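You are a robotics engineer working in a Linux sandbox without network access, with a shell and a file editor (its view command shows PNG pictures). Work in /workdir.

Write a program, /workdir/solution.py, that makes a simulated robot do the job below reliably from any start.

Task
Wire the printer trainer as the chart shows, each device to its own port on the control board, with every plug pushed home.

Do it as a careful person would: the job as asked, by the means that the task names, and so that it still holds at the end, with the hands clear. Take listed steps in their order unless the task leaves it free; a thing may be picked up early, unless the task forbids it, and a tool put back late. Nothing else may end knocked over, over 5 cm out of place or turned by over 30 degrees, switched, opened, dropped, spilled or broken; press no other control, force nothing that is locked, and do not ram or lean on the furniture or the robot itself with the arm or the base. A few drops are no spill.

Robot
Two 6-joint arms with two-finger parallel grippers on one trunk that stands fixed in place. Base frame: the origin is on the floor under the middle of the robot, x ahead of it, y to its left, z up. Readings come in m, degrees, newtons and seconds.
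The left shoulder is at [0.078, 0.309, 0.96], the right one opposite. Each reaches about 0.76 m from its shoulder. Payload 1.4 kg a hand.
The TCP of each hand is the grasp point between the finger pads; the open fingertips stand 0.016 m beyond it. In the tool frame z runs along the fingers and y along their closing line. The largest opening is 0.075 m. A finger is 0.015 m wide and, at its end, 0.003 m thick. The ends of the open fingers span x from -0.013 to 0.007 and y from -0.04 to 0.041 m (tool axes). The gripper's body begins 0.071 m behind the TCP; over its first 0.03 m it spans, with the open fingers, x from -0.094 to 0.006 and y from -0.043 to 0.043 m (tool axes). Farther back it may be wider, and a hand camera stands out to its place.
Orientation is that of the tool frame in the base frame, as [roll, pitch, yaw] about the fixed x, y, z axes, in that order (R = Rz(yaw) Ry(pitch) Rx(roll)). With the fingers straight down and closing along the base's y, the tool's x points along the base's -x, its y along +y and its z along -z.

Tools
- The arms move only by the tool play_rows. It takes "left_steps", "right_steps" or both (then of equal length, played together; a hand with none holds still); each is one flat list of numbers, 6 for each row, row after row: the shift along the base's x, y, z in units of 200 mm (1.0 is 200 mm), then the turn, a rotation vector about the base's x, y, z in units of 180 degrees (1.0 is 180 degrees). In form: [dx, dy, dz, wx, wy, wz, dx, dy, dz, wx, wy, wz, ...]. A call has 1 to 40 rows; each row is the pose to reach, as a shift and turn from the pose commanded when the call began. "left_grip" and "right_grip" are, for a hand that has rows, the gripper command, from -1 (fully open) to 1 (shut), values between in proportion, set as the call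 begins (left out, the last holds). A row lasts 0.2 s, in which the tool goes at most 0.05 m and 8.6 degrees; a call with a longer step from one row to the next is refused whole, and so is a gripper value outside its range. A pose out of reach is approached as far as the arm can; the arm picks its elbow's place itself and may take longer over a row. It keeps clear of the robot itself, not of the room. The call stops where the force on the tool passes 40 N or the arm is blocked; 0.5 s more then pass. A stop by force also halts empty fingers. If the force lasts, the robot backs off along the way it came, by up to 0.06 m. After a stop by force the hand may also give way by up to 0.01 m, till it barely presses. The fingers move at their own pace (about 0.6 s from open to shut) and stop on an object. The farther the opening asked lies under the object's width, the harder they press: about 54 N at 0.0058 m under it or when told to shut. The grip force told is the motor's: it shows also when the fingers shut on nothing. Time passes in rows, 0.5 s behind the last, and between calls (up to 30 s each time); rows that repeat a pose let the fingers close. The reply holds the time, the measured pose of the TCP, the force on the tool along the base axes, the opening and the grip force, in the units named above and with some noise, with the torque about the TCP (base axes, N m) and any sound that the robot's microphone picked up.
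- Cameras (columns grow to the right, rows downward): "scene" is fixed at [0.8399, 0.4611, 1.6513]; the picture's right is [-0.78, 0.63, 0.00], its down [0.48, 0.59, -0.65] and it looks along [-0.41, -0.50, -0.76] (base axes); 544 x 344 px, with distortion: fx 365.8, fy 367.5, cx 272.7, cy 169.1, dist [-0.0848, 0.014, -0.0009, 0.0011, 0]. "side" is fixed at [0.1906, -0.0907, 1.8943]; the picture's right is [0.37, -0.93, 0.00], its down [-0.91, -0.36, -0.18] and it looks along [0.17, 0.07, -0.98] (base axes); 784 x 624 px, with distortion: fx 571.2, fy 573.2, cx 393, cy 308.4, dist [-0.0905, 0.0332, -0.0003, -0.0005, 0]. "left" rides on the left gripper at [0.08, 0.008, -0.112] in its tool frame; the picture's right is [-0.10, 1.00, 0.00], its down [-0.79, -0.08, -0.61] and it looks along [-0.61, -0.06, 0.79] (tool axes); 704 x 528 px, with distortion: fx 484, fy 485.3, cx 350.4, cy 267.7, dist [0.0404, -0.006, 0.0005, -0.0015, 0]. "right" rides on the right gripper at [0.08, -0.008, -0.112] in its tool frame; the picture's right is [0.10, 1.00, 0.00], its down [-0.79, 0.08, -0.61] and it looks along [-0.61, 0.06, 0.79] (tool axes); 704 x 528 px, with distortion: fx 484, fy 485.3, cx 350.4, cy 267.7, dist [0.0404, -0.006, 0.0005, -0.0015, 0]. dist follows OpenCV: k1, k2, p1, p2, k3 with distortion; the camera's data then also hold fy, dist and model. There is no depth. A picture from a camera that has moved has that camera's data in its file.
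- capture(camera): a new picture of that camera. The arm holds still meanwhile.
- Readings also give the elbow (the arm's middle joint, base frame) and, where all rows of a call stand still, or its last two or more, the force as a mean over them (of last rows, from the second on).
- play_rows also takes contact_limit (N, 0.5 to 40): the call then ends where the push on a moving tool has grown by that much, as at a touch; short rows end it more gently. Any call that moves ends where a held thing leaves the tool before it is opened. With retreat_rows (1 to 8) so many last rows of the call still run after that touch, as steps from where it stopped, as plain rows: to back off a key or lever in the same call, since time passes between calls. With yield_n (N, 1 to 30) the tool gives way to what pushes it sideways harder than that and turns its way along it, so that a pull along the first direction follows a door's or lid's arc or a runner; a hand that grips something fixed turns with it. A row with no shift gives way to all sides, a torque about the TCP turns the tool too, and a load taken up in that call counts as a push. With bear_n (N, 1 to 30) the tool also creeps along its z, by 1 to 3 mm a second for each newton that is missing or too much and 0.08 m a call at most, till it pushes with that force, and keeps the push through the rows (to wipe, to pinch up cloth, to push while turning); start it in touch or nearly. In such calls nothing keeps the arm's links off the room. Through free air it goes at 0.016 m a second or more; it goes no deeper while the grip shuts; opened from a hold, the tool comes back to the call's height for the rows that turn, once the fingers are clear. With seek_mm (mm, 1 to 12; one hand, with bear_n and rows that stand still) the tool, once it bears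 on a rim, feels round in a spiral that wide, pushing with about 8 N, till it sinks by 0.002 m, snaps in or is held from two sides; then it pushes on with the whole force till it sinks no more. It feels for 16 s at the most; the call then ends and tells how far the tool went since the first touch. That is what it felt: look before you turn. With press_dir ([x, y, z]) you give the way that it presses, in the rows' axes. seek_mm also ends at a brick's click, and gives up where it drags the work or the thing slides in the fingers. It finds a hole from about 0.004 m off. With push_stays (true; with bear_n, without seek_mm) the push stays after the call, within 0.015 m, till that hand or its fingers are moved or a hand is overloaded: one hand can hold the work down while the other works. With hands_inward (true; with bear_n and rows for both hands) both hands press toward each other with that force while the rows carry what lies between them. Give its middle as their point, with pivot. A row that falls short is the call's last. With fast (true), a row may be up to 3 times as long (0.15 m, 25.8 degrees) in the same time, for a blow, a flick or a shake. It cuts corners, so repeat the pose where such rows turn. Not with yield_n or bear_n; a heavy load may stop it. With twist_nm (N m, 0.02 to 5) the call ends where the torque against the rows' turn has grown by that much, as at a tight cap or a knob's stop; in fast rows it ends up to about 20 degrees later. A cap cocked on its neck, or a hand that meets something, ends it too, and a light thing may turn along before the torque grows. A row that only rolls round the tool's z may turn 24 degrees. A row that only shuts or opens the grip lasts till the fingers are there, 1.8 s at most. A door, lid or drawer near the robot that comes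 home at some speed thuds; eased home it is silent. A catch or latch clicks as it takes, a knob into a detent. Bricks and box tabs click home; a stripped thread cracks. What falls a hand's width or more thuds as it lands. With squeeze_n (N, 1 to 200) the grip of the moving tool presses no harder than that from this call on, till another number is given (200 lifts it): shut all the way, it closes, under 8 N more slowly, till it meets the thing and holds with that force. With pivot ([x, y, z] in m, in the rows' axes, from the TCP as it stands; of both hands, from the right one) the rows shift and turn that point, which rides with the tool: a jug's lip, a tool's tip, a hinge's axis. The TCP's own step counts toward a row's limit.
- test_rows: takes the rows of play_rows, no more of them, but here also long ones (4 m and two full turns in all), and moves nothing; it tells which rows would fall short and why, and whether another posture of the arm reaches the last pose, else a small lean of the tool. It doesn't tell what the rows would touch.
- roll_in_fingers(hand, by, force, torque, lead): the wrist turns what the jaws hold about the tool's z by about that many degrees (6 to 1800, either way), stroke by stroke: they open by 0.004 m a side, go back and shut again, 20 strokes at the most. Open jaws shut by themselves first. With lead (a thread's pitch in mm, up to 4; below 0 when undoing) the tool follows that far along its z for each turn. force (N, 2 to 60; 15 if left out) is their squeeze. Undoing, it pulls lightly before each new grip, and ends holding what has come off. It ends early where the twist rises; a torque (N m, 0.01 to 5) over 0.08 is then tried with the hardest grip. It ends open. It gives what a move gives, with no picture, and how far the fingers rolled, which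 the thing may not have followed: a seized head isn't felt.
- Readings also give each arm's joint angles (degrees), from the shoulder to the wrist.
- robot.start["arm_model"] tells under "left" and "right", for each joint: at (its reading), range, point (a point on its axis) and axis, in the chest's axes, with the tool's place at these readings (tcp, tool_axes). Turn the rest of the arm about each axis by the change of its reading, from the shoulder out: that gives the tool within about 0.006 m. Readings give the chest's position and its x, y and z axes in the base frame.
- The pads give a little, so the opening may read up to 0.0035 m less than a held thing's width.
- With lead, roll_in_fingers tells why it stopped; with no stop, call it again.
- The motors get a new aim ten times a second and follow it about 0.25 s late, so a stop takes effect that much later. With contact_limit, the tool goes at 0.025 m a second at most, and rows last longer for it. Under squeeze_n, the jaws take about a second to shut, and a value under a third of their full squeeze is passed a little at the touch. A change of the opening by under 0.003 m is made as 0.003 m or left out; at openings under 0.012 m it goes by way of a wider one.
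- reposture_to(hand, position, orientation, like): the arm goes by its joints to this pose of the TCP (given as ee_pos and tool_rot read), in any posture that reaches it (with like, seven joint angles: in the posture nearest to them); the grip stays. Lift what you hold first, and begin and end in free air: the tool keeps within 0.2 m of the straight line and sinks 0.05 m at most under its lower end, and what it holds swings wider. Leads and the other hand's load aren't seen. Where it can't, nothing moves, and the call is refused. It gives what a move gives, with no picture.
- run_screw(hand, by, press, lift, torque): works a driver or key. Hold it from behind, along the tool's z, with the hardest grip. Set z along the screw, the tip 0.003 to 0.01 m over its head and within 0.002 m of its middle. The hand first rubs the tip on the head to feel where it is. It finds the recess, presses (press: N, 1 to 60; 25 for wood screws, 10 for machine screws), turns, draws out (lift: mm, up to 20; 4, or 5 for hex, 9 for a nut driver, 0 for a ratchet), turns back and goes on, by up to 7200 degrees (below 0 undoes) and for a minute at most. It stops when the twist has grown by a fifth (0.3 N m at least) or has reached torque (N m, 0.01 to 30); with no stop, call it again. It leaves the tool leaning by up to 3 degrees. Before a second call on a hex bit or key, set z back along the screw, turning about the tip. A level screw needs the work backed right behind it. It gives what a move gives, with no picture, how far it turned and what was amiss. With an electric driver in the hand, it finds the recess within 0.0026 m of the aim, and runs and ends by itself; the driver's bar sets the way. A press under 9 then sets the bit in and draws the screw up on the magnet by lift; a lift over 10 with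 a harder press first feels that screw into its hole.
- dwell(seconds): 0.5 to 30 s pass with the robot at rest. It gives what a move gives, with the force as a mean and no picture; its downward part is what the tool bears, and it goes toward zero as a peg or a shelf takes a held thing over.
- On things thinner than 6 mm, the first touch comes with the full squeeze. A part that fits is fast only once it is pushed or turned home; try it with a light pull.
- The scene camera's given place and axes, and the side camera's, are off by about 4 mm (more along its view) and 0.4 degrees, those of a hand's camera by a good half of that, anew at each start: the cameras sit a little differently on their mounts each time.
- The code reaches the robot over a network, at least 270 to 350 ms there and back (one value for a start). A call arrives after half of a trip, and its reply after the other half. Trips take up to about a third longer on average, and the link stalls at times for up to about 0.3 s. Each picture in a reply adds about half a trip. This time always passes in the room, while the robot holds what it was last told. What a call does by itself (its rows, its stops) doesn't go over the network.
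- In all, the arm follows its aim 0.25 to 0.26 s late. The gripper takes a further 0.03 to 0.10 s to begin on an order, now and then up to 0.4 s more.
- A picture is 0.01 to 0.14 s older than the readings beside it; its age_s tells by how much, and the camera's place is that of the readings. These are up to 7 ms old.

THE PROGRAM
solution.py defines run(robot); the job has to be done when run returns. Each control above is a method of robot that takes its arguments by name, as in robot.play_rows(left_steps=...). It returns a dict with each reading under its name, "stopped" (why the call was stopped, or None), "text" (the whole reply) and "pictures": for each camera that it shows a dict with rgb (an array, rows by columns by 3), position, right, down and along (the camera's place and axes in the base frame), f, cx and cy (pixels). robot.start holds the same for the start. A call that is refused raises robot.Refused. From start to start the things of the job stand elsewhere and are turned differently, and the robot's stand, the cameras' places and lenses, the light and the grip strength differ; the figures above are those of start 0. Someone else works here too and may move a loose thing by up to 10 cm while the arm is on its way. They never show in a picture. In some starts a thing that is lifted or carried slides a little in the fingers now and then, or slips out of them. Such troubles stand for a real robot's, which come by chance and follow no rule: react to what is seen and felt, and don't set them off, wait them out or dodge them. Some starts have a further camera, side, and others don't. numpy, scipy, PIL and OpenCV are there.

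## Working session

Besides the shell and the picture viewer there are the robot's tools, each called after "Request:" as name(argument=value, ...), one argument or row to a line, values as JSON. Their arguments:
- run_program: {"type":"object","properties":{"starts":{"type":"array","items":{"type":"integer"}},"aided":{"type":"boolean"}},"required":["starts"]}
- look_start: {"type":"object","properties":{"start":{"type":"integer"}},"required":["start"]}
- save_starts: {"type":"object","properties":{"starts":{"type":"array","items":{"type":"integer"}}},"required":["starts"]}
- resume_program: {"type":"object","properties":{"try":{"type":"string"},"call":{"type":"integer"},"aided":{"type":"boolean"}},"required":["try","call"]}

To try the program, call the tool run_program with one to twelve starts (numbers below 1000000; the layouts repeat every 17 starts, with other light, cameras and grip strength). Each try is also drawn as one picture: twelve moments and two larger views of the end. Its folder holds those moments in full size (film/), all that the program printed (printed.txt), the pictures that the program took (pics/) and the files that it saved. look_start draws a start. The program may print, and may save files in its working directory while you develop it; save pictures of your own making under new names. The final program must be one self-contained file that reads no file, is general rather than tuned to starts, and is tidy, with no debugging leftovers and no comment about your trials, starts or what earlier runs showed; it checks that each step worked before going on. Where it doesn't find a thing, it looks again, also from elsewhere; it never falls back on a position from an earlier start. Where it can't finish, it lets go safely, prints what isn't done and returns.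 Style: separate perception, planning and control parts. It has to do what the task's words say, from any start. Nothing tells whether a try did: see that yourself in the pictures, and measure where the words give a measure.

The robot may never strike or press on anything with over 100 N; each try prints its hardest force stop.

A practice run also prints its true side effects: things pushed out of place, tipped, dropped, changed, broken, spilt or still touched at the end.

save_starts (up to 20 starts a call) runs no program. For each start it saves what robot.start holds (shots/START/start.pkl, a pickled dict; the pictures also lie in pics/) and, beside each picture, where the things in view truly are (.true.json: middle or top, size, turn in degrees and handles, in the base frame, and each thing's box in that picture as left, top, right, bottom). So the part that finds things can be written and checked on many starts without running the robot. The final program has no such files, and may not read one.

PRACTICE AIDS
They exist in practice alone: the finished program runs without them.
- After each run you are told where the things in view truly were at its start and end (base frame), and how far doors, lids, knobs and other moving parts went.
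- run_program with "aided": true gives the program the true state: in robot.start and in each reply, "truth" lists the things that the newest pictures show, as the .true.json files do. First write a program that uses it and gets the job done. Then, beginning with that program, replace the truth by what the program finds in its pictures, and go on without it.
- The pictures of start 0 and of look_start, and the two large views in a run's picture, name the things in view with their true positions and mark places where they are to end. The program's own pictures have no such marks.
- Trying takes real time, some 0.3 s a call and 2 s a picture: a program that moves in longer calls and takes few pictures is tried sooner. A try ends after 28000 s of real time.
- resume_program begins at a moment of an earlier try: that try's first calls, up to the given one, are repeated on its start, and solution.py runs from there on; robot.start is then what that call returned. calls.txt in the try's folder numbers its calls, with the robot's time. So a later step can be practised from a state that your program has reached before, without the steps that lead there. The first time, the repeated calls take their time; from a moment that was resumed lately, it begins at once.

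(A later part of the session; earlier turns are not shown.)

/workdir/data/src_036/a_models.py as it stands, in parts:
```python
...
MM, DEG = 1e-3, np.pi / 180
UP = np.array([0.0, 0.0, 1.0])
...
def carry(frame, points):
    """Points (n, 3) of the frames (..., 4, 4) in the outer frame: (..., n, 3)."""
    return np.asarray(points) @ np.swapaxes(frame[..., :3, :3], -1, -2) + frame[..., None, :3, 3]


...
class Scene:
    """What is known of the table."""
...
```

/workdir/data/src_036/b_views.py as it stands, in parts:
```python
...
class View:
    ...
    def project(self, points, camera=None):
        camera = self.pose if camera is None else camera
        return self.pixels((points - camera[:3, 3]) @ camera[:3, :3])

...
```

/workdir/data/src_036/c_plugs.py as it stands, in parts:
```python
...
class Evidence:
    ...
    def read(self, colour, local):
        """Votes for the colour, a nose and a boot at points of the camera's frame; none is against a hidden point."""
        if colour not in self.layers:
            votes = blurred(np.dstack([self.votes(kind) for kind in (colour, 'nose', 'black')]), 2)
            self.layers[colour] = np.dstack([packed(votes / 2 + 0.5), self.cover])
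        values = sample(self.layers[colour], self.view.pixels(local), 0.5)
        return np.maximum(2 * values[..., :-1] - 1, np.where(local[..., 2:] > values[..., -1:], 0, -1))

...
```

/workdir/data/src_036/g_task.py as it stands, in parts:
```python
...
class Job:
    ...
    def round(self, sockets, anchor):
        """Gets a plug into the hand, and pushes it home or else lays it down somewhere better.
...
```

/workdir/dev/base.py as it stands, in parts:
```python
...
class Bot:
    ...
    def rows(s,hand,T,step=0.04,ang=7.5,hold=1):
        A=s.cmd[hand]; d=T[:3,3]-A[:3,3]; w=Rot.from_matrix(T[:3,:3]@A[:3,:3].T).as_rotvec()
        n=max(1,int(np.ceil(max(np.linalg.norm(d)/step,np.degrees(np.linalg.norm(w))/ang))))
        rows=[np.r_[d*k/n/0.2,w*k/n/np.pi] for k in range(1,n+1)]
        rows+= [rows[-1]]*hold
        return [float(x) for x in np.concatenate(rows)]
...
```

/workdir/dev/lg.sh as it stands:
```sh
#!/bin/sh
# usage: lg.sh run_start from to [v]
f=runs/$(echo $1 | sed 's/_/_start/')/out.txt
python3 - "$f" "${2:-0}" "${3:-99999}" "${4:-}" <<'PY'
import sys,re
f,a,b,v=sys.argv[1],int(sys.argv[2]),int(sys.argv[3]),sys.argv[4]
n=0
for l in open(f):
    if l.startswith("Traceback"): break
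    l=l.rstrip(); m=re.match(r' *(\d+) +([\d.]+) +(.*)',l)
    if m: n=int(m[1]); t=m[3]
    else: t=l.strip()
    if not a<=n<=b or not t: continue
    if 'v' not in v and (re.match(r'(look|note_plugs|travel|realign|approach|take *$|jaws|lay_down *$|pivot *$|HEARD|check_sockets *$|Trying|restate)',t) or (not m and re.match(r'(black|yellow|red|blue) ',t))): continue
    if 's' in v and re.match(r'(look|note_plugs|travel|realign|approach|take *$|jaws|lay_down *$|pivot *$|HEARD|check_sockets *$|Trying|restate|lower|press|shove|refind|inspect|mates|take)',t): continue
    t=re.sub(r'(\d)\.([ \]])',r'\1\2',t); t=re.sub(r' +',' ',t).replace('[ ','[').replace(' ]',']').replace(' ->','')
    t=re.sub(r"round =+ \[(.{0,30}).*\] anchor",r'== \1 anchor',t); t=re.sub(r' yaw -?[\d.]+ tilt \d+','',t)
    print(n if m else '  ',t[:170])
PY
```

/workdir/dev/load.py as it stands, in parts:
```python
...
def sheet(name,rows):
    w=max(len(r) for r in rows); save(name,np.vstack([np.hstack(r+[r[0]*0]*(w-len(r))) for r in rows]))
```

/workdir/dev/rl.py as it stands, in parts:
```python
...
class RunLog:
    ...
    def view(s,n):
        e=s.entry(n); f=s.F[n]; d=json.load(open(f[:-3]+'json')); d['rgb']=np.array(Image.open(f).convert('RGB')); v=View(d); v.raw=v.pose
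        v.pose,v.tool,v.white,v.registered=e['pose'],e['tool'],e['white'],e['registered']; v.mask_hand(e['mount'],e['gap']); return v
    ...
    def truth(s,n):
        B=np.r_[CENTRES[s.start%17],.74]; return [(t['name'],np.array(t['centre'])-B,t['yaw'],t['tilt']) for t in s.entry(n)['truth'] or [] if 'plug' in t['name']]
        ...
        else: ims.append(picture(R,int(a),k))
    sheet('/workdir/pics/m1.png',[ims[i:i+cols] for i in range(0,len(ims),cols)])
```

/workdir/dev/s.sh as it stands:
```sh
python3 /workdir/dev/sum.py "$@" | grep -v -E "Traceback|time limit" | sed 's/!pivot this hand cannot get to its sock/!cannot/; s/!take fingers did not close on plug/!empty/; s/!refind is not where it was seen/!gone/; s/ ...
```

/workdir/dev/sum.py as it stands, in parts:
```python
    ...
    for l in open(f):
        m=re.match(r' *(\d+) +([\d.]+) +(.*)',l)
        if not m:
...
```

```bash
cd /workdir; sh dev/s.sh 036_34 036_35 036_36 036_38
```

```text
## 036_start34
 chk0
36 pX+ v2 L[-75 266 7] c6 t75 Pl74> !shove a pose is out of reach lay
69 pX+ v2 R[-188 170 7] c7 t74 Pl78>60 P g33l43> !pivot a pose is out of reach lay
131 pX+ v2 L[-125 257 11] c4 t32 !sit lay
159 pX+ v2 L[-115 295 11] c6 t28 g32 LO57 E! g32 e =pX
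217 XM v2 R[-179 76 11] c6 t68 Pl74>36 g44 Pl42>18 g17 e =XM
295 pY+ v2 L[-118 208 14] c10 t83s !empty
318 pY+ v2 L[-119 195 20] c9 t85 P !cannot lay
344 pY+ v2 L[-98 258 13] c9 t-80 lay
368 pY+ v2 R[-73 188 20] c7 t81 Pl84>19 g18 LO-57 e =pE
426 EXTRUDER v2 R[-190 -66 12] c6 t59 Pl64>20 g18 e =EXTRUDER
477 pY+ v5 R[-142 -218 7] c5 t72 Pl75>21 g21 LO-25 e =pZ
545 ZM v2 R[-169 -2 9] c8 t68 Pl73>55 P g58l60>26 g28 e STOP =ZM
625 pY v2 R[-38 -280 7] c6 t72 Pl76>24 g24 LO16 e =pY
688 YM v7 R UNPLUG POP@713 LO63? E! !sit lay
742 pY v2 R[-71 197 21] c8 t-84s lay
767 pY v2 R[-79 160 22] c8 t75s Pl72s>21s g25 LO16? E! g32 e =pY
842 YM v2 R[-156 46 12] c6 t73 Pl76>22 g21 e =YM
898 pSTOP v3 R[42 256 6] c15 RAKE
910 pSTOP v3 L[-27 243 7] c14 t89 CABLE lay
933 pSTOP v3 R[-114 174 20] c5 t79s Pl81s>30s g30 LO-104? e =pSTOP
997 END STOP v2 R[-147 -86 13] c6 t67s Pl70s>26s g27 E! g24 e =END STOP
1067 pFAN v3 R[47 -219 7] c4 t75s Pl75>8 g9 LO-27? E! g9 e =pFAN
1153 FAN v2 R[-188 -15 9] c6 t74 Pl74>26 g27 e =FAN
1213 pHEAT v3 L[115 259 6] c15 RAKE
1226 pHEAT v3 L[154 252 6] c16 RAKE STOP
1238 pHEAT v3 L[152 254 6] c16 RAKE
1250 pHEAT v3 L[11 242 6] c10 t71 P !cannot lay
1279 pHEAT v3 R[-108 178 19] c7 t90 Pl88>15 g15 LO-64 E! g15 e =pHEAT
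1360 HEATER v2 R[-150 -38 12] c6 t75s Pl77s>27s g25 Pl52s?>31s g19 P g49l81s?>44s P g21 e =HEATER chk14
All plugs are home.
1470 3200 end, cpu 200 real 3963 mem 325
## 036_start35
 chk0
36 pX+ v2 L[-71 240 6] c2 t73 Pl76>19 g19 LO143 e =pX
92 XM v2 L[-181 129 12] c10 t82s P !pivot there is no wall to tip against lay
119 XM v2 L[-89 176 22] c6 t78 Pl77>26 g26 e =XM
170 pY+ v2 L[-190 193 7] c5 t74 Pl76>14 g13 LO23 e =pY
228 YM v2 R[-178 26 11] c7 t57 Pl58> !shove a pose is out of reach lay
264 YM v4 R[-2 -127 19] c7 t-62 lay
296 YM v4 R[-14 -139 18] c7 t-96 lay
325 YM v3 R[-11 -144 18] c9 t-92 lay
352 YM v4 R[-52 -167 20] c6 t73 Pl75>20 g20 e =YM
413 pZ+ v5 R[-45 -224 7] c4 t77 Pl76>19 g19 LO-64 e =pE
478 EXTRUDER v2 R[-188 -55 11] c9 t61s Pl67s>36s g36 Pl38s>32s g32 e STOP =EXTRUDER
552 pZ v3 R[-170 -204 10] c9 t63s Pl68s>32s g32 LO98? E! g28 e STOP STOP g27 sw E! g26 sw e STOP STOP g27 sw e =pZ
731 ZM v2 R[-157 62 13] c9 t61s P !cannot lay
757 ZM v2 R[-186 -27 10] c11 t85s P !cannot lay
784 ZM v2 R UNPLUG POP@802 LO65? e STOP E! g34 sw P g31 LO107? e =pZ
881 ZM v3 L[-153 47 14] c8 t32s !gone
895 ZM v4 L[-154 58 14] c6 t30s g30 e =ZM
941 pSTOP v3 L[8 242 6] c5 t75 Pl76>12 g11 P !cannot lay
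991 pSTOP v3 L[-21 209 17] c9 t72 P !sit lay
1025 pSTOP v3 L[-75 170 18] c4 t76 Pl75>23 g23 LO-97 e =pSTOP
1089 END STOP v2 R[-190 -103 11] c6 t60 Pl65>20 g20 e =END STOP
1144 pFAN v3 R[58 -280 6] c7 t76 Pl75>25 g0 !overtipped lay
1192 pFAN v3 R[-30 -186 18] c7 t72 Pl75>16 g15 LO-23away e =pFAN
1253 FAN v2 R[-187 -18 8] c10 t73s P !cannot lay
1280 FAN v2 L[-207 -68 10] c9 t72 P !sit lay
1312 FAN v2 L[-116 162 24] c9 t74 Pl72>49 P g4 e =FAN
1368 pHEAT v3 L[132 279 7] c14 t123 P !cannot lay
1396 pHEAT v3 R[-112 -177 19] c4 t83s Pl85s>28s g29 LO-184? E! g24 e =pHEAT
1489 HEATER v2 R[-186 -130 10] c7 t80 P
1509 3334 end, cpu 195 real 4305 mem 327
## 036_start36
 chk0
36 pX+ v2 R[-108 278 7] c3 t73 Pl74>10 g10 LO54 e =pX
99 XM v2 R[-167 102 10] c6 t65 Pl69> STOP STOP lay
132 XM v3 R[-176 238 12] c7 t61s Pt68s>19s g17 e =XM
189 pY+ v2 R[-27 292 6] c5 t81 Pl83>88 Pl89>96 Pt98>-6 g-6 !overtipped lay
272 pY+ v3 R[36 213 15] c5 t79s Pt95s>14s g12 LO16? e =pY
337 YM v3 R UNPLUG POP@355 LO143? e =pY
375 YM v5 R[-154 63 12] c10 t63s Pt70s>16s g15 e =YM
437 pZ+ v5 R[-136 -236 7] c6 t74 Pl76>14 g14 LO24 e =pE
506 EXTRUDER v2 R[-154 -26 12] c8 t53 Pt51>20 g19 e =EXTRUDER
560 pZ v2 R[-41 -281 7] c14 t90 CABLE !empty
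576 pZ v2 R[-40 -280 7] c14 t-65 CABLE !empty
590 pZ v2 R[-64 -280 6] c14 t-56 CABLE !empty
603 pZ v2 R[-64 -280 6] c14 t-54 CABLE lay
624 pZ v2 R[-58 -260 6] c9 t76 Pl77>18 g17 LO103 e =pZ
682 ZM v4 R UNPLUG POP@700 LO-18? E! g19 e =pZ
733 ZM v5 R[-84 66 32] c8 t91s Pt99s>20s g19 Pt72s>93s Pt72s>18s g16 e =ZM
846 pSTOP v7 L[-163 144 6] c14 t96 CABLE lay
881 pSTOP v3 L[-112 182 20] c13 t82 CABLE lay
903 pSTOP v3 L[-63 184 19] c12 t-83 CABLE lay
929 pSTOP v3 R[3 201 18] c8 t90 Pl91>51 P g-0 !overtipped lay
993 pSTOP v3 R[-29 226 13] c6 t53 P g50l52>46 P g45l46>26 g28 LO-105away e =pSTOP
1073 END STOP v2 R[-176 -77 9] c8 t74s Pt75> STOP lay
1107 END STOP v3 R UNPLUG POP@1123 lay
1132 pSTOP v3 R[-45 -166 19] c4 t72s Pl73s>27s g27 LO-103? E! g27 e STOP STOP g42 Pl27s>27s g26 Pl26s>27s g29 Pl28s>24s g22 P !cannot lay
1292 pSTOP v4 R[30 -146 22] c12 t-52 CABLE !empty
1312 pSTOP v3 R[29 -146 22] c13 RAKE
1324 pSTOP v3 R[30 -146 23] c12 RAKE
1336 pSTOP v3 R[29 -146 22] c12 RAKE
1348 pSTOP v3 R[30 -146 22] c12 RAKE
1360 pSTOP v3 R[30 -146 22] c14 RAKE
1372 pSTOP v3 R[29 -146 22] c12 t-39s CABLE !empty
1386 pSTOP v3 R[30 -146 22] c12 t55 CABLE !empty
1401 pSTOP v3 R[28 -146 22] c14 RAKE
1413 pSTOP v3 R[29 -146 22] c12 RAKE
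1425 pSTOP v3 R[29 -146 22] c14 RAKE
1438 pSTOP v3 R[30 -146 22] c12 RAKE
1450 pSTOP v3 R[30 -146 22] c12 RAKE
1462 pSTOP v4 R[29 -146 22] c11 t72 CABLE !empty
1479 pSTOP v3 R[30 -146 22] c12 t-53 CABLE !empty
1495 pSTOP v3 R[29 -146 22] c16 t109 CABLE !empty
1510 pSTOP v3 R[30 -146 22] c12 t-59 CABLE !empty
1524 pSTOP v3 R[29 -146 21] c12 RAKE
1536 pSTOP v3 R[30 -146 22] c13 RAKE
1543 3609 end, cpu 309 real 4301 mem 314
## 036_start38
 chk0
36 pX+ v2 R[-125 224 7] c2 t74 Pl78>12 g11 LO63 e =pX
96 XM v2 R[-172 105 11] c7 t64 Pl64>8 !gauge could not be gauged lay
153 XM v2 R[-57 182 25] c5 t69s Pt91s>26s g24 e =XM
206 pY+ v2 R[-93 290 7] c6 t84 Pl85>16 g15 LO-19 e e STOP =pZ
299 ZM v2 R[-181 -16 11] c6 t58 Pt62>23 g22 e STOP =ZM
354 pY+ v6 R[-25 -236 6] c4 t74 Pl76>17 g16 LO58 E! g16 e g14 sw e sw e g14 sw e sw e =pE
557 EXTRUDER v2 R[-155 37 10] c6 t60 Pt62>28 g27 e e =EXTRUDER
632 pY v2 R[-115 -252 7] c6 t73 Pl77>18 g17 LO17 e =pY
693 YM v2 R[-172 37 8] c6 t75 Pl74>25 g24 e =YM
750 pSTOP v3 R[11 290 6] c9 t84 Pl86>20 g18 LO-93 g9 e g39 !gauge is too deep in fingers lay
861 pSTOP v3 R[-112 -214 13] c4 t73 Pl75>28 g27 LO22 e =pSTOP
921 END STOP v2 R[-154 -86 11] c9 t77s Pt78s>17s g16 e =END STOP
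976 pFAN v3 R[78 -221 5] c6 t84 Pl80>11 g10 LO-15away e =pFAN
1037 FAN v2 R[-147 -53 12] c7 t58s Pl62s>25s g26 E! !sit lay
1097 FAN v2 R[-76 -167 21] c8 t78 Pl84>28 g26 e =FAN
1156 pHEAT v3 L[83 248 6] c11 t-64 lay
1185 pHEAT v3 R[-11 184 19] c7 t80 Pl89>16 g14 LO-60 e =pHEAT
1248 HEATER v2 R[-150 -36 11] c8 t71s Pl77s>23s g18 e =HEATER chk13
1311 pE v7 R UNPLUG POP@1337 P !cannot lay
1346 pE v3 R[0 135 25] c8 t73s !turned
1360 pE v3 R[-1 136 23] c11 t-81 CABLE lay
1385 pE v3 R[-17 140 23] c9 t91 !turned
1395 pE v2 R[-12 141 25] c9 t86 Pl73>112 P !cannot lay
1434 pE v2 R[-91 181 29] c8 t75 P !cannot lay
1460 pE v2 L[-56 177 23] c9 t-58 lay
1488 pE
1495 3232 end, cpu 192 real 4302 mem 324
```

```bash
cd /workdir; sh dev/s.sh 036_40 036_42 036_45 036_46
```

```text
## 036_start40
 chk0
36 pX+ v2 L[-68 315 7] c4 t75 Pl76>20 g20 LO183 e =pX
95 XM v2 L[-178 165 8] c5 t70 Pl74>50 P g51l50>20 g25 e =XM
169 pY+ v2 L[-159 230 7] c6 t75 Pl76>22 g20 LO18 E! g21 e =pY
244 YM v2 R[-183 34 12] c9 t67s Pt71s>24s g22 e =YM
297 pZ+ v9 R[-130 -267 6] c5 t73 Pl77>13 g11 LO61 e =pE
373 EXTRUDER v4 R UNPLUG POP@393 LO23? e =pE
412 EXTRUDER v2 R[-188 23 10] c7 t54 Pl52>34 g34 e =EXTRUDER
461 pZ v2 R[-47 -286 7] c5 t72 Pl75>78 Pt75>41 P g36l38>9 g10 LO95 e =pZ
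557 ZM v2 L[-177 61 10] c9 t47 P !gauge could not be gauged lay
605 ZM v2 L[-114 227 9] c4 t66 Pl71>26 g26 e =ZM
658 pSTOP v3 L[44 308 6] c15 t89 CABLE lay
680 pSTOP v3 L[7 239 9] c10 t63s P !cannot lay
707 pSTOP v3 R[-121 182 19] c8 t80s Pl80s>21s g20 LO-105? E! g18 e =pSTOP
785 END STOP v2 R UNPLUG POP@798 LO24? STOP g19 e =pSTOP
833 END STOP v3 R[-155 -62 13] c12 t77 Pl79>21 g21 e e =END STOP
918 pFAN v3 R[92 -304 17] c8 t72s Pl74?>74 Pt74>34 g25 LO-26? e =pFAN
989 FAN v7 R UNPLUG POP@1015 P g42 POP@1023l43>29 STOP THUD@1038 lay chk9
1054 pSTOP v4 R[32 -276 7] c10 t-85s lay
1084 pSTOP v2 R[-73 -262 8] c9 t83s !turned
1106 pSTOP v2 R UNPLUG POP@1121 LO-96? e =pSTOP
1141 END STOP v4 R[-195 -18 14] c10 t23 !turned
1156 END STOP v5 R UNPLUG POP@1178 LO22? e =pSTOP
1198 END STOP v3 R[-156 -23 14] c12 t53s !empty
1220 END STOP v2 R[-147 -10 13] c12 t49 CABLE lay
1240 END STOP v2 R[-106 -170 22] c4 t78 Pl81>31 g31 E! g30 e STOP =END STOP
1316 pFAN v3 R[-152 -215 8] c7 t64 Pl69>22 g20 LO-20away e =pFAN
1376 FAN v2 R UNPLUG POP@1391 lay
1401 pFAN v6 R[-145 -138 8] c11 t79 CABLE lay
1429 pFAN v3 R[-78 -217 10] c6 t71s
1450 3259 end, cpu 213 real 4303 mem 327
## 036_start42
 chk0
36 pX+ v2 R[-54 220 7] c2 t81 Pl82>111 P !cannot lay
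75 pX+ v2 R[-103 311 8] c6 t93 Pl93>48 P g61l62>26 g28 LO58 e =pX
154 XM v7 R UNPLUG POP@180 LO183? e =pX
198 XM v7 R UNPLUG POP@222 LO102? e =pX
242 XM v5 R[-186 107 11] c7 t51 P !travel a pose is out of reach lay
276 XM v2 R[-6 33 23] c6 t61s Pt69s>27s g25 E! g28 E! g27 sw e =XM
367 pY+ v2 R[-19 112 21] c8 t92s !gone
375 pY+ v2 R[-144 60 9] c14 RAKE STOP
385 pY+ v2 R[-159 72 7] c4 t70 Pl79>21 g21 LO17 e =pY
441 YM v2 R[-137 51 22] c8 t66s Pt78s>24s g20 E! g21 e STOP =YM
510 pZ+ v6 R[-24 -246 6] c4 t76 Pl76>21 g20 LO-62 e =pE
576 EXTRUDER v2 R[-179 -54 8] c6 t72 Pt74>77 Pt70>32 g34 e =EXTRUDER
643 pZ v2 R[-182 -258 8] c9 t82 Pl85?>86 Pl87>13 g10 LO101 e =pZ
712 ZM v2 L[-199 84 10] c8 t63 Pl69>49 P g50l53>32 g33 e =ZM
787 pSTOP v3 R[-12 245 7] c7 t92 Pl80?>95 Pt95>16 g16 LO-96 e =pSTOP
860 END STOP v2 R[-195 -105 11] c8 t52 Pl59>37 g50 Pl50>18 g18 e =END STOP
931 pFAN v3 R[124 -278 6] c7 t94 Pl93>22 g22 LO-26away e =pFAN
993 FAN v2 R[-152 -20 12] c10 t66s Pt69s>4s g2 !overtipped lay
1038 FAN v2 R[-75 -165 22] c6 t75 Pl76>24 g24 e e =FAN
1110 pHEAT v3 R[174 210 6] c13 t126 Pt110>110 P !cannot lay
1159 pHEAT v3 R[-93 -213 10] c4 t79 Pl80>18 g23 LO-68 e e =pHEAT
1250 HEATER v7 R UNPLUG POP@1275 LO-178? e =pHEAT
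1294 HEATER v4 R[-206 -216 7] c6 t57s P !gauge there is no bare spot to gauge o lay
1337 HEATER v2 R[-132 -272 7] c5 t73 Pl76>28 g26 e =HEATER chk14
All plugs are home.
1403 3094 end, cpu 245 real 4257 mem 322
## 036_start45
 chk0
36 pX+ v2 L[-160 309 7] c5 t72 P g61l63> STOP lay
79 pX+ v2 L[-140 229 7] c4 t53 Pl65>19 g19 LO63 e =pX
136 XM v2 R[-185 60 10] c5 t66 Pl66>32 g32 e =XM
191 pY+ v2 L[-32 219 8] c7 t74 Pl77>24 g25 LO24 e STOP =pY
253 YM v3 R[-153 62 13] c7 t56 Pl55>24 g23 Pt106> !shove a pose is out of reach lay
315 YM v3 R[-30 -120 29] c8 t13s e =YM
350 pZ+ v9 R[-64 -221 7] c4 t72 Pl75>17 g16 LO-62 e e g15 sw E! g15 sw e g15 sw e sw E! g15 sw E! g15 sw e !insert does not go in lay
621 pZ+ v2 R[-132 -282 7] c5 t73 Pl74>30 g30 LO-24 e g20 e =pE
718 EXTRUDER v2 R[-184 -28 9] c6 t74 Pl74>66 P STOPt60>29 g30 e =EXTRUDER
785 pZ v2 R[-85 -169 23] c6 t65s Pt52s>42s P g42t45s>20s g19 LO97? e =pZ
856 ZM v2 L[-146 67 14] c6 t66 Pl63>29 g32 E! g32 e =ZM
928 pSTOP v3 L[2 247 6] c10 t-83 lay
955 pSTOP v3 R[-91 176 19] c6 t78s Pl76>60 P g49l49>32 g36 Pl37>14 g14 LO-105? e STOP =pSTOP
1053 END STOP v2 R[-150 -64 12] c6 t60s Pl63s>20s g20 e =END STOP
1111 pFAN v3 R[178 -216 6] c11 t85 !empty
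1130 pFAN v3 R[186 -218 6] c13 t78 Pl113>33 g91 Pl93>97 P !cannot lay
1199 pFAN v3 R[-81 -171 18] c3 t74 Pl73>26 g24 LO-18 e =pFAN
1261 FAN v2 R[-182 -53 9] c7 t75 Pl72>15 g29 g16 e =FAN
1322 pHEAT v3 L[122 256 6] c12 t-54 lay
1353 pHEAT v3 R[-88 188 19] c8 t89 Pl87>112 P !cannot lay
1397 pHEAT v3 R[-68 -169 24] c2 t42 P g57l59>27 g25 LO-60 e =pHEAT
1464 HEATER v7 R UNPLUG POP@1490 LO-175? e e =pHEAT
1527 HEATER v3 R[-155 -252 6] c5 t74 P
1547 3309 end, cpu 191 real 4301 mem 330
## 036_start46
 chk0
36 pX+ v2 R[-115 234 7] c3 t74 Pl78>23 g22 LO56 e =pX
94 XM v2 R[-183 87 11] c7 t70s Pt75s>22s g21 e =XM
149 pY+ v2 R[-58 291 7] c10 t95 Pl103>19 g16 LO17 e =pY
208 YM v2 R[-170 42 9] c6 t73 Pl72>52 P g51l52>49 P g50l49>49 P g45l47>50 P g49l49>52 lay
350 YM v2 R[-17 -78 22] c7 t76s Pt74s>22s g23 e =YM
404 pZ+ v4 R[15 -290 6] c8 t80 Pl76>29 g30 Pl30>23 g23 LO-28away e =pE
490 EXTRUDER v2 R[-148 40 15] c10 t54s !empty
510 EXTRUDER v2 R[-151 33 12] c8 t61s Pt67s>22s g21 e =EXTRUDER
563 pZ v2 R[-121 -252 7] c7 t73 Pl76>26 g26 LO-26 e =pZ
624 ZM v2 R[-166 -1 10] c6 t60 P !pivot right arm is held back lay
652 ZM v5 L[-9 181 26] c8 t97s Pl95s> !sit lay
715 ZM v2 R[-34 195 30] c5 t66s Pt81s>34s g34 e STOP STOP e STOP STOP =ZM
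817 pSTOP v3 R[30 224 6] c8 t75 Pl76>18 g18 LO24 e e =pSTOP
900 END STOP v2 R[-168 -1 8] c7 t72s P !pivot right arm is held back lay
932 END STOP v5 R[-34 -183 30] c8 t130s !sit lay
964 END STOP v3 R[-19 -168 27] c8 t-151 lay
993 END STOP v4 R[-23 -178 38] c8 t-169 lay
1023 END STOP v2 R UNPLUG POP@1039 g15 LO-22? e =pSTOP
1067 END STOP v2 L[-100 10 45] c10 t-102s !gone
1081 END STOP v5 R[-100 10 47] c11 t148 P !cannot lay
1118 END STOP v2 R[-122 -164 28] c7 t76 Pl79>18 g18 e =END STOP
1173 pFAN v3 R[82 -269 6] c4 t75 P !sit lay
1206 pFAN v3 R[-30 -178 19] c3 t79 P !sit lay
1238 pFAN v3 R[-68 -174 18] c2 t74 Pl75>23 g22 LO-26 e e =pFAN
1319 FAN v2 R[-190 -18 9] c8 t61 Pl68>18 g17 e =FAN
1380 pHEAT v3 L[132 287 6] c12 t71 P !cannot lay
1409 pHEAT v3 R[-26 180 19] c8 t86s Pl89>21 g30 LO-68? e =pHEAT
1484 HEATER v3 R[-149 -50 12] c10 t54s P
1506 3295 end, cpu 179 real 4305 mem 316
```

```bash
cd /workdir; cat > dev/st.py <<'EOF'
import sys; a=sys.argv[1:]; sys.argv=['x']
exec(open('/workdir/dev/rl.py').read())
# true offsets of seated plugs over time
for name in a:
    R=RunLog(name); S=Scene().sockets; print('##',name)
    for i,s in enumerate(S):
        o=[]; last=None
        for e in R.L:
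            c=[(c-s.mouth-9.5*MM*UP,y,t) for _,c,y,t in R.truth(e['n'])]; c=[x for x in c if norm(x[0])<.012]
            if not c or not e['filled'][i]: continue
            d=tuple(np.round(c[0][0]*1e3).astype(int)); k=(max(abs(d[0]),abs(d[1]))>1 or d[2]>1, d[2]>2)
            if k!=last and (k[0] or last is not None): o.append('%d:%d,%d,%d/%d'%(e['n'],*d,c[0][2]))
            last=k
        if o: print('  ',s.name,' '.join(o[:14]))
EOF
python3 dev/st.py 036_34 036_35 036_36 036_38 036_40 036_42 036_45 036_46; grep -h "check_sockets ->" runs/036_start{34,38,40,42}/out.txt | grep "\*" | sed 's/port /p/g; s/ MOTOR/M/g' | cut -c1-250; sed -n '/^def seated_quality/,$p' src/c_plugs.py;  sed -n '/^def showing_best/,/^def find_plugs/p' src/c_plugs.py
```

```text
## 036_34
## 036_35
   port X 122:2,0,1/9 1315:1,0,1/6
   port Z 749:0,2,1/8 760:-1,1,1/4 884:1,0,2/4
## 036_36
   EXTRUDER 778:-2,0,0/7
## 036_38
   port X 1088:2,0,1/9 1266:1,0,1/6 1357:2,0,1/9 1363:1,0,1/5
   port E 833:0,2,1/8 1088:0,1,1/7
## 036_40
   port STOP 1021:2,0,0/7 1144:0,0,0/1
## 036_42
   Z MOTOR 790:0,-1,3/1
## 036_45
## 036_46
1469 3192.6  check_sockets -> pX:0.53* XM:0.54* pY:0.68* YM:0.53* pZ:0.59* ZM:0.28* pE:0.49* EXTRUDER:0.2* pSTOP:0.5* END STOP:0.51* pFAN:0.52* FAN:0.33* pHEAT:0.79* HEATER:0.41*
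1311 2747.3  check_sockets -> pX:0.44* XM:0.58* pY:0.67* YM:0.48* pZ:0.65* ZM:0.4* pE:0.1 EXTRUDER:0.36* pSTOP:0.57* END STOP:0.29* pFAN:0.5* FAN:0.28* pHEAT:0.79* HEATER:0.44*
1054 2365.5  check_sockets -> pX:0.79* XM:0.64* pY:0.51* YM:0.68* pZ:0.68* ZM:0.61* pE:0.8* EXTRUDER:0.3* pSTOP:-0.33 END STOP:0.55* pFAN:-0.36 FAN:-0.33 pHEAT:-0.33 HEATER:-0.22
1402 3088.8  check_sockets -> pX:0.56* XM:0.51* pY:0.68* YM:0.29* pZ:0.67* ZM:0.51* pE:0.68* EXTRUDER:0.59* pSTOP:0.58* END STOP:0.67* pFAN:0.41* FAN:0.24* pHEAT:0.6* HEATER:0.37*
def seated_quality(socket, sights):
    """How well the pictures show a plug in a socket, on average; None if none shows the socket."""
    frame = seated(socket)
    showing = showing_best(sights, plug_middle(frame))
    return MODELS[socket.colour].score(frame[None], showing, plug_middle(frame))[0] / len(showing) if showing else None
def showing_best(sights, point):
    """The few pictures that show a point from nearest."""
    return sorted((sight for sight in sights if sight.shows(point)), key=lambda sight: norm(sight.eye - point))[:5]


def find_plugs(colour, sights, points, relief, most):
```

```bash
cd /workdir; sh dev/lg.sh 036_42 770 792 v | grep -v -E "^   " | cut -c1-150; echo; sh dev/lg.sh 036_35 862 884 v | grep -v -E "^   " | cut -c1-150; grep -E "^ *(77[6-9]|78[0-9]) " runs/036_start42/calls.txt | cut -c1-200
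```

```text
770 look left [-8 186 42] [75 -5 0] share 0.67 step 0.8
771 inspect hold [-9.2 0.1 14.4] 33.9 G q42.70 tip [-8.1 188 13.1] gap 16.0 [err [0.1 1.3 0.9]]
771 gauge hold [-9.2 0.1 14.4] 33.9 G
775 look left [28 175 70] [-91 -17 10] share 0.86 step 1.5
775 inspect hold [-9 0.3 14.9] 28.5 G q37.69 tip [33.1 165.7 41.1] gap 16.0 [err [0 -0.7 0.5]]
779 lower off [-0.9 1 -1.7] F [-1 0.4 5.1]
780 press 1 tip [19.7 164.7 27.7]
781 press 1 tip [15.1 158.6 27.4]
782 shove 5.2 off [2.7 1 3.1] [-90 -29 1] F [6.4 -3.4 4.1]
782 enter Z MOTOR True [1.2 -2.7 -1.8] slid 5 [3.4 1.9]
783 press 12 tip [24.8 162.2 24.6]
784 HEARD snap
784 press 16 tip [23.6 163.8 20.1]
784 push_home SNAP
785 insert SEATED Z MOTOR
787 == 'port STOP' anchor None
790 look left [-3 103 185] [-30 -34 0] share 0.78 step 0.8
790 locate_chart (array([194.6, -36 , 0]), 5)
792 look left [2 304 134] [-30 -11 -0] share 0.82 step 1.5

862 inspect hold [2.6 -1.3 9.7] 31.2 G q44.87 tip [-2.9 51.9 13.4] gap 16.2 [err [-0.2 -0.3 0.7]]
862 gauge hold [2.6 -1.3 9.7] 31.2 G
864 lay_out [-190 107 7] [91 -14 -8] bend 0
869 look right [-59 40 66] [91 -13 -8] share 0.81 step 0.7
869 inspect hold [2.8 -0.8 9] 34.9 G q30.05 tip [-54.5 33.1 40.5] gap 16.2 [err [0 -0.3 2.1]]
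873 lower off [0.5 0.9 -0.8] F [-5.1 -5.1 1.7]
874 press 1 tip [-59.9 44.3 33.7]
875 press 1 tip [-61.3 44.5 33.1]
876 shove 5.2 off [-0.3 -0.3 3.3] [90 -35 -0] F [6.1 4.2 5.5]
876 enter port Z True [0.7 1.1 -1.9] slid 5 [1.5 -0.8]
877 press 12 tip [-55.9 41.3 30.2]
878 HEARD snap
878 press 16 tip [-56 42.1 26.8]
878 push_home SNAP
879 insert SEATED port Z
881 == 'Z MOTOR' anchor port Z
884 look right [-152 48 137] [60 -12 -0] share 0.84 step 1.2
776 1757.5 s play_rows
777 1759.4 s play_rows
778 1761.2 s play_rows
779 1763.1 s play_rows
780 1765.6 s play_rows
781 1767.4 s play_rows
782 1769.9 s play_rows
783 1772.3 s play_rows
784 1774.0 s play_rows
785 1775.4 s play_rows
786 1777.1 s play_rows
787 1778.7 s play_rows
788 1783.5 s play_rows
789 1785.1 s play_rows
```

```bash
cd /workdir; cat > dev/sk.py <<'EOF'
import sys; a=sys.argv[1:]; sys.argv=['x']
exec(open('/workdir/dev/rl.py').read())
# close crops of a socket: sk.py COLS run socketindex from to count ...
ims=[]; c=int(a[0]); a=a[1:]
for name,i,lo,hi,cnt in zip(*[a[k::5] for k in range(5)]):
    R=RunLog(name); s=Scene().sockets[int(i)]; p=s.mouth+6*MM*UP; cand=[]
    for e in R.L:
        if int(lo)<=e['n']<=int(hi):
            loc=carry(inv(e['pose']),[p])[0]
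            if loc[2]>0 and abs(loc[0]/loc[2])<.62 and -.45<loc[1]/loc[2]<.3 and not(abs(loc[0]/loc[2])<.3 and loc[1]/loc[2]>0.0 and not e['hold']): cand.append((norm(loc),e['n']))
    for d,n in sorted(sorted(cand)[:int(cnt)],key=lambda x:x[1]):
        v=R.view(n); im=(255*np.clip(v.rgb/v.white*.8,0,1)**.65).astype(np.uint8); u=v.project(p[None])[0]; k=d*1400/100*0.6
        M=np.array([[k*1.3,0,150-k*1.3*u[0]],[0,k*1.3,150-k*1.3*u[1]]]); im=cv2.warpAffine(im,M,(300,300),flags=cv2.INTER_CUBIC); cv2.putText(im,'%s:%d'%(R.start,n),(3,14),0,.5,(255,255,0),1); ims.append(im)
ims+=[0*ims[0]]*(-len(ims)%c)
sheet('/workdir/pics/m1.png',[ims[i:i+c] for i in range(0,len(ims),c)])
EOF
python3 -c "
exec(open('/workdir/dev/load.py').read()); print([(i,s.name) for i,s in enumerate(Scene().sockets)])"; python3 dev/sk.py 5 036_42 5 770 1403 10 036_35 4 880 1509 5
```

```text
[(0, 'port X'), (1, 'X MOTOR'), (2, 'port Y'), (3, 'Y MOTOR'), (4, 'port Z'), (5, 'Z MOTOR'), (6, 'port E'), (7, 'EXTRUDER'), (8, 'port STOP'), (9, 'END STOP'), (10, 'port FAN'), (11, 'FAN'), (12, 'port HEAT'), (13, 'HEATER')]
```

View /workdir/pics/m1.png

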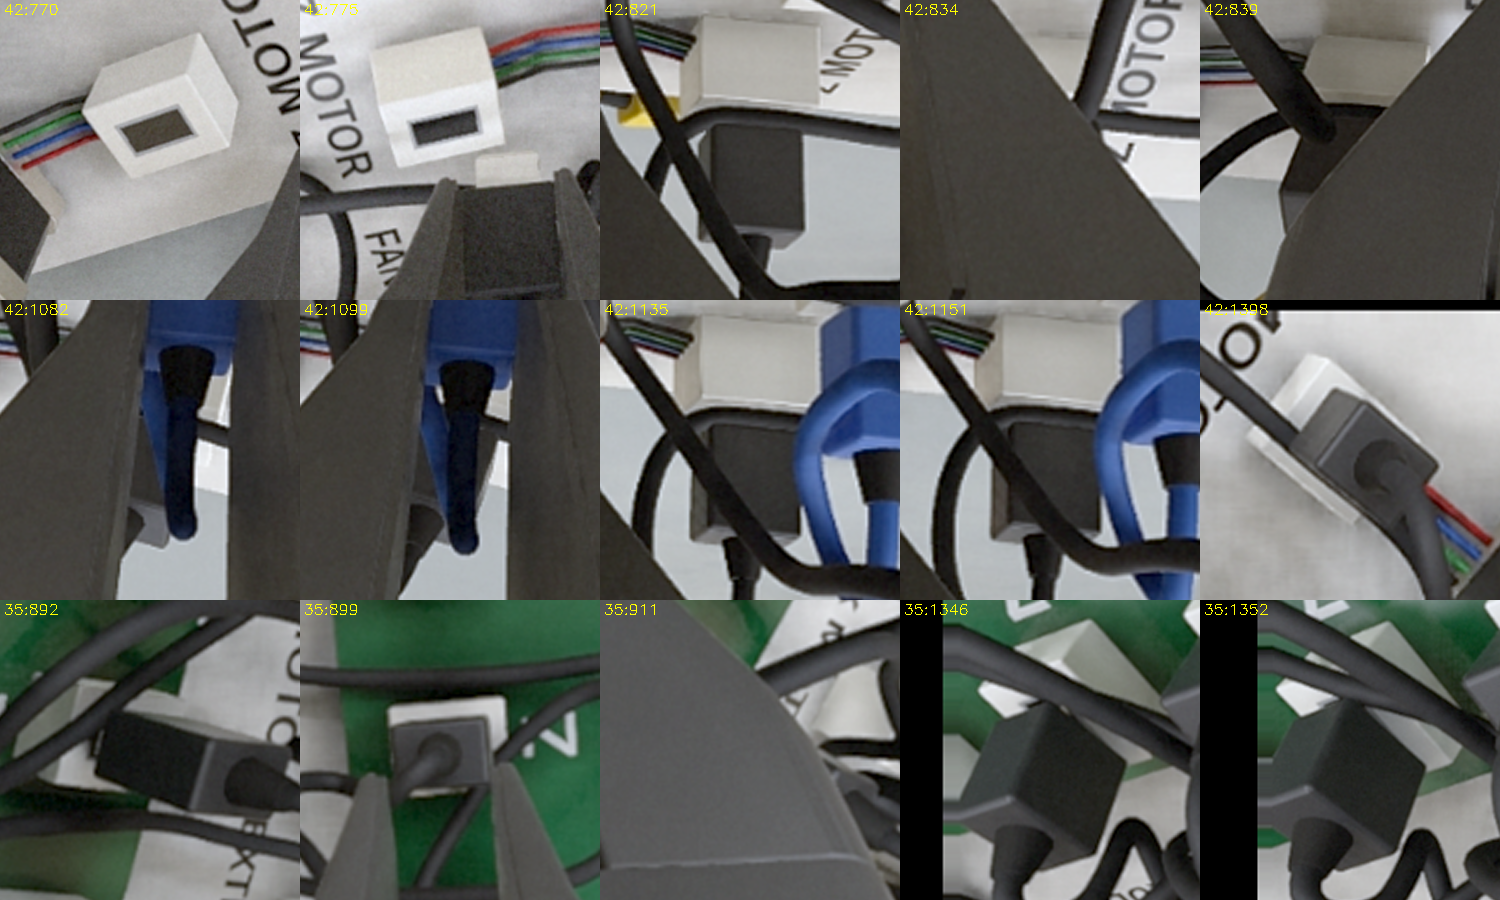

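```bash
cd /workdir; cat > dev/dz.py <<'EOF'
import sys; a=sys.argv[1:]; sys.argv=['x']
exec(open('/workdir/dev/rl.py').read())
import re
S={s.name:s for s in Scene().sockets}; rows=[]
for f in sorted(glob.glob('/workdir/runs/%s_start*/out.txt'%a[0])):
    nm=f.split('/')[-2].replace('_start','_'); R=RunLog(nm); cur=None
    for l in open(f):
        m=re.match(r' *(\d+) +([\d.]+) +(.*)',l)
        if not m: continue
        n,s=int(m[1]),m[3]
        m=re.match(r'enter -> (.*) True \[(.*?)\]',s)
        if m: cur=[S[m[1]],[(5,float(m[2].split()[2]))]]
        m=re.match(r'press -> (\d+) tip \[(.*?)\]',s)
        if m and cur: cur[1].append((int(m[1]),float(m[2].split()[2])-cur[0].mouth[2]*1e3))
        if s.startswith('push_home -> MISS') or s.startswith('lower'): cur=None
        if s.startswith('insert -> SEATED') and cur:
            dz=None
            for e in R.L:
                if n<e['n']<n+40 and dz is None:
                    c=[c-cur[0].mouth-9.5*MM*UP for _,c,y,t in R.truth(e['n'])]; c=[x for x in c if norm(x)<.012]
                    if c: dz=c[0][2]*1e3
            z=cur[1]; rows.append((z[-1][1]-z[-2][1] if len(z)>1 else 0,nm,n,cur[0].name,dz,' '.join('%d:%.1f'%x for x in z))); cur=None
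for r in sorted(rows): print('%.1f'%r[0],*r[1:4],None if r[4] is None else round(r[4]),r[5])
EOF
python3 dev/dz.py 036 | awk 'NR%4==0 || NR>85' | cut -c1-120
```

```text
-6.0 036_46 1378 FAN None 5:-2.2 12:-8.2
-5.5 036_45 854 port Z 0 5:-1.8 12:-7.2
-5.2 036_40 167 X MOTOR 0 5:-1.7 12:-2.8 16:-8.0
-4.6 036_40 1139 port STOP 0 5:-4.7 12:-6.6 16:-11.2
-4.5 036_42 929 END STOP 0 5:-3.1 12:-4.6 16:-9.1
-4.4 036_40 831 port STOP 0 5:-2.2 12:-4.1 16:-8.6
-4.4 036_46 206 port Y 0 5:-2.0 12:-3.8 16:-8.1
-4.3 036_36 97 port X 0 5:-3.3 12:-5.4 16:-9.6
-4.2 036_45 716 port E 0 5:-4.5 12:-8.8
-4.2 036_34 1358 port HEAT None 5:-3.7 12:-5.4 16:-9.6
-4.2 036_40 783 port STOP 0 5:-3.0 12:-4.2 16:-8.4
-4.2 036_42 641 EXTRUDER 0 5:-2.5 12:-4.5 16:-8.7
-4.1 036_34 896 Y MOTOR 0 5:-3.1 12:-4.5 16:-8.6
-4.1 036_46 1317 port FAN None 5:-1.8 12:-3.2 16:-7.4
-4.1 036_42 574 port E 0 5:-2.6 12:-4.6 16:-8.6
-4.0 036_36 731 port Z 0 5:-2.8 12:-5.1 16:-9.1
-4.0 036_46 147 X MOTOR 0 5:-1.5 12:-3.4 16:-7.4
-3.9 036_40 459 EXTRUDER 0 5:-4.1 12:-5.7 16:-9.6
-3.9 036_38 204 X MOTOR 0 5:-2.2 12:-3.4 16:-7.3
-3.8 036_35 1251 port FAN None 5:-3.1 12:-5.4 16:-9.2
-3.7 036_34 475 EXTRUDER 0 5:-3.1 12:-4.7 16:-8.4
-3.7 036_38 748 Y MOTOR 0 5:-2.9 12:-4.5 16:-8.2
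-3.7 036_45 1462 port HEAT None 5:-2.0 12:-3.9 16:-7.6
-3.7 036_46 561 EXTRUDER 0 5:-0.7 12:-3.1 16:-6.8
-3.6 036_35 1142 END STOP 0 5:-3.1 12:-5.5 16:-9.1
-3.6 036_34 686 port Y 0 5:-3.4 12:-5.6 16:-9.1
-3.5 036_36 680 port Z 0 5:-1.2 12:-3.1 16:-4.4 20:-7.9
-3.5 036_42 439 port Y 0 5:-4.3 12:-6.4 16:-9.9
-3.4 036_38 630 EXTRUDER 0 5:-2.5 12:-4.0 16:-7.4
-3.4 036_35 879 port Z 2 5:-1.9 12:-4.6 16:-7.9
-3.4 036_42 240 port X 0 5:-3.7 12:-5.8 16:-9.1
-3.4 036_45 783 EXTRUDER 0 5:-3.2 12:-4.4 16:-7.8
-3.3 036_35 549 EXTRUDER 0 5:-0.5 12:-3.8
-3.3 036_45 1109 END STOP 0 5:-1.7 12:-3.3 16:-6.6
-3.3 036_45 1320 FAN None 5:-2.8 12:-4.5 16:-7.8
-3.3 036_46 488 port E 0 5:-2.0 12:-4.1 16:-7.4
-3.1 036_46 622 port Z 0 5:-2.6 12:-4.4 16:-7.6
-2.8 036_35 1366 FAN None 5:-1.5 12:-3.1 16:-5.9
-2.8 036_38 1154 FAN None 5:-2.4 12:-3.8 16:-3.6 20:-5.6 24:-8.4
-2.2 036_45 250 port Y 0 5:-3.2 12:-5.4
-2.1 036_38 296 port Z 0 5:-2.6 12:-4.8
-2.1 036_40 987 port FAN None 5:-3.0 12:-4.6 16:-5.2 20:-5.9 24:-9.1 28:-11.2
-2.0 036_40 1313 END STOP 0 5:-3.4 12:-5.4
-1.7 036_42 1108 FAN None 5:-2.7 12:-4.9 16:-7.5 20:-9.2
-1.6 036_38 351 Z MOTOR 0 5:-2.1 12:-3.7
-1.6 036_35 1087 port STOP 0 5:-3.3 12:-4.6 16:-7.4 20:-9.1
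-1.5 036_45 1050 port STOP 0 5:-5.6 12:-7.1
-0.9 036_46 1482 port HEAT None 5:-2.9 12:-2.9 16:-3.4 20:-3.9 24:-4.6 28:-6.8 3:-6.2 2:-6.1 12:-6.1 16:-6.2 20:-7.1
-0.8 036_34 622 Z MOTOR 0 5:-1.0 12:-3.2 16:-3.9 20:-6.1 24:-7.6 2:-7.8 12:-8.6
0.0 036_42 507 Y MOTOR 0 5:-2.5
0.2 036_35 1487 port HEAT None 5:-2.1 12:-2.8 16:-3.1 20:-4.6 24:-9.4 28:-9.9 3:-4.2 2:-4.6 12:-4.1 16:-4.1 20:-5.4 24:-
0.3 036_46 814 Z MOTOR 0 5:1.6 12:0.6 16:0.7 20:-0.6 24:-4.2 2:-1.6 12:-0.1 16:-3.9 20:-5.7 24:-5.4
```

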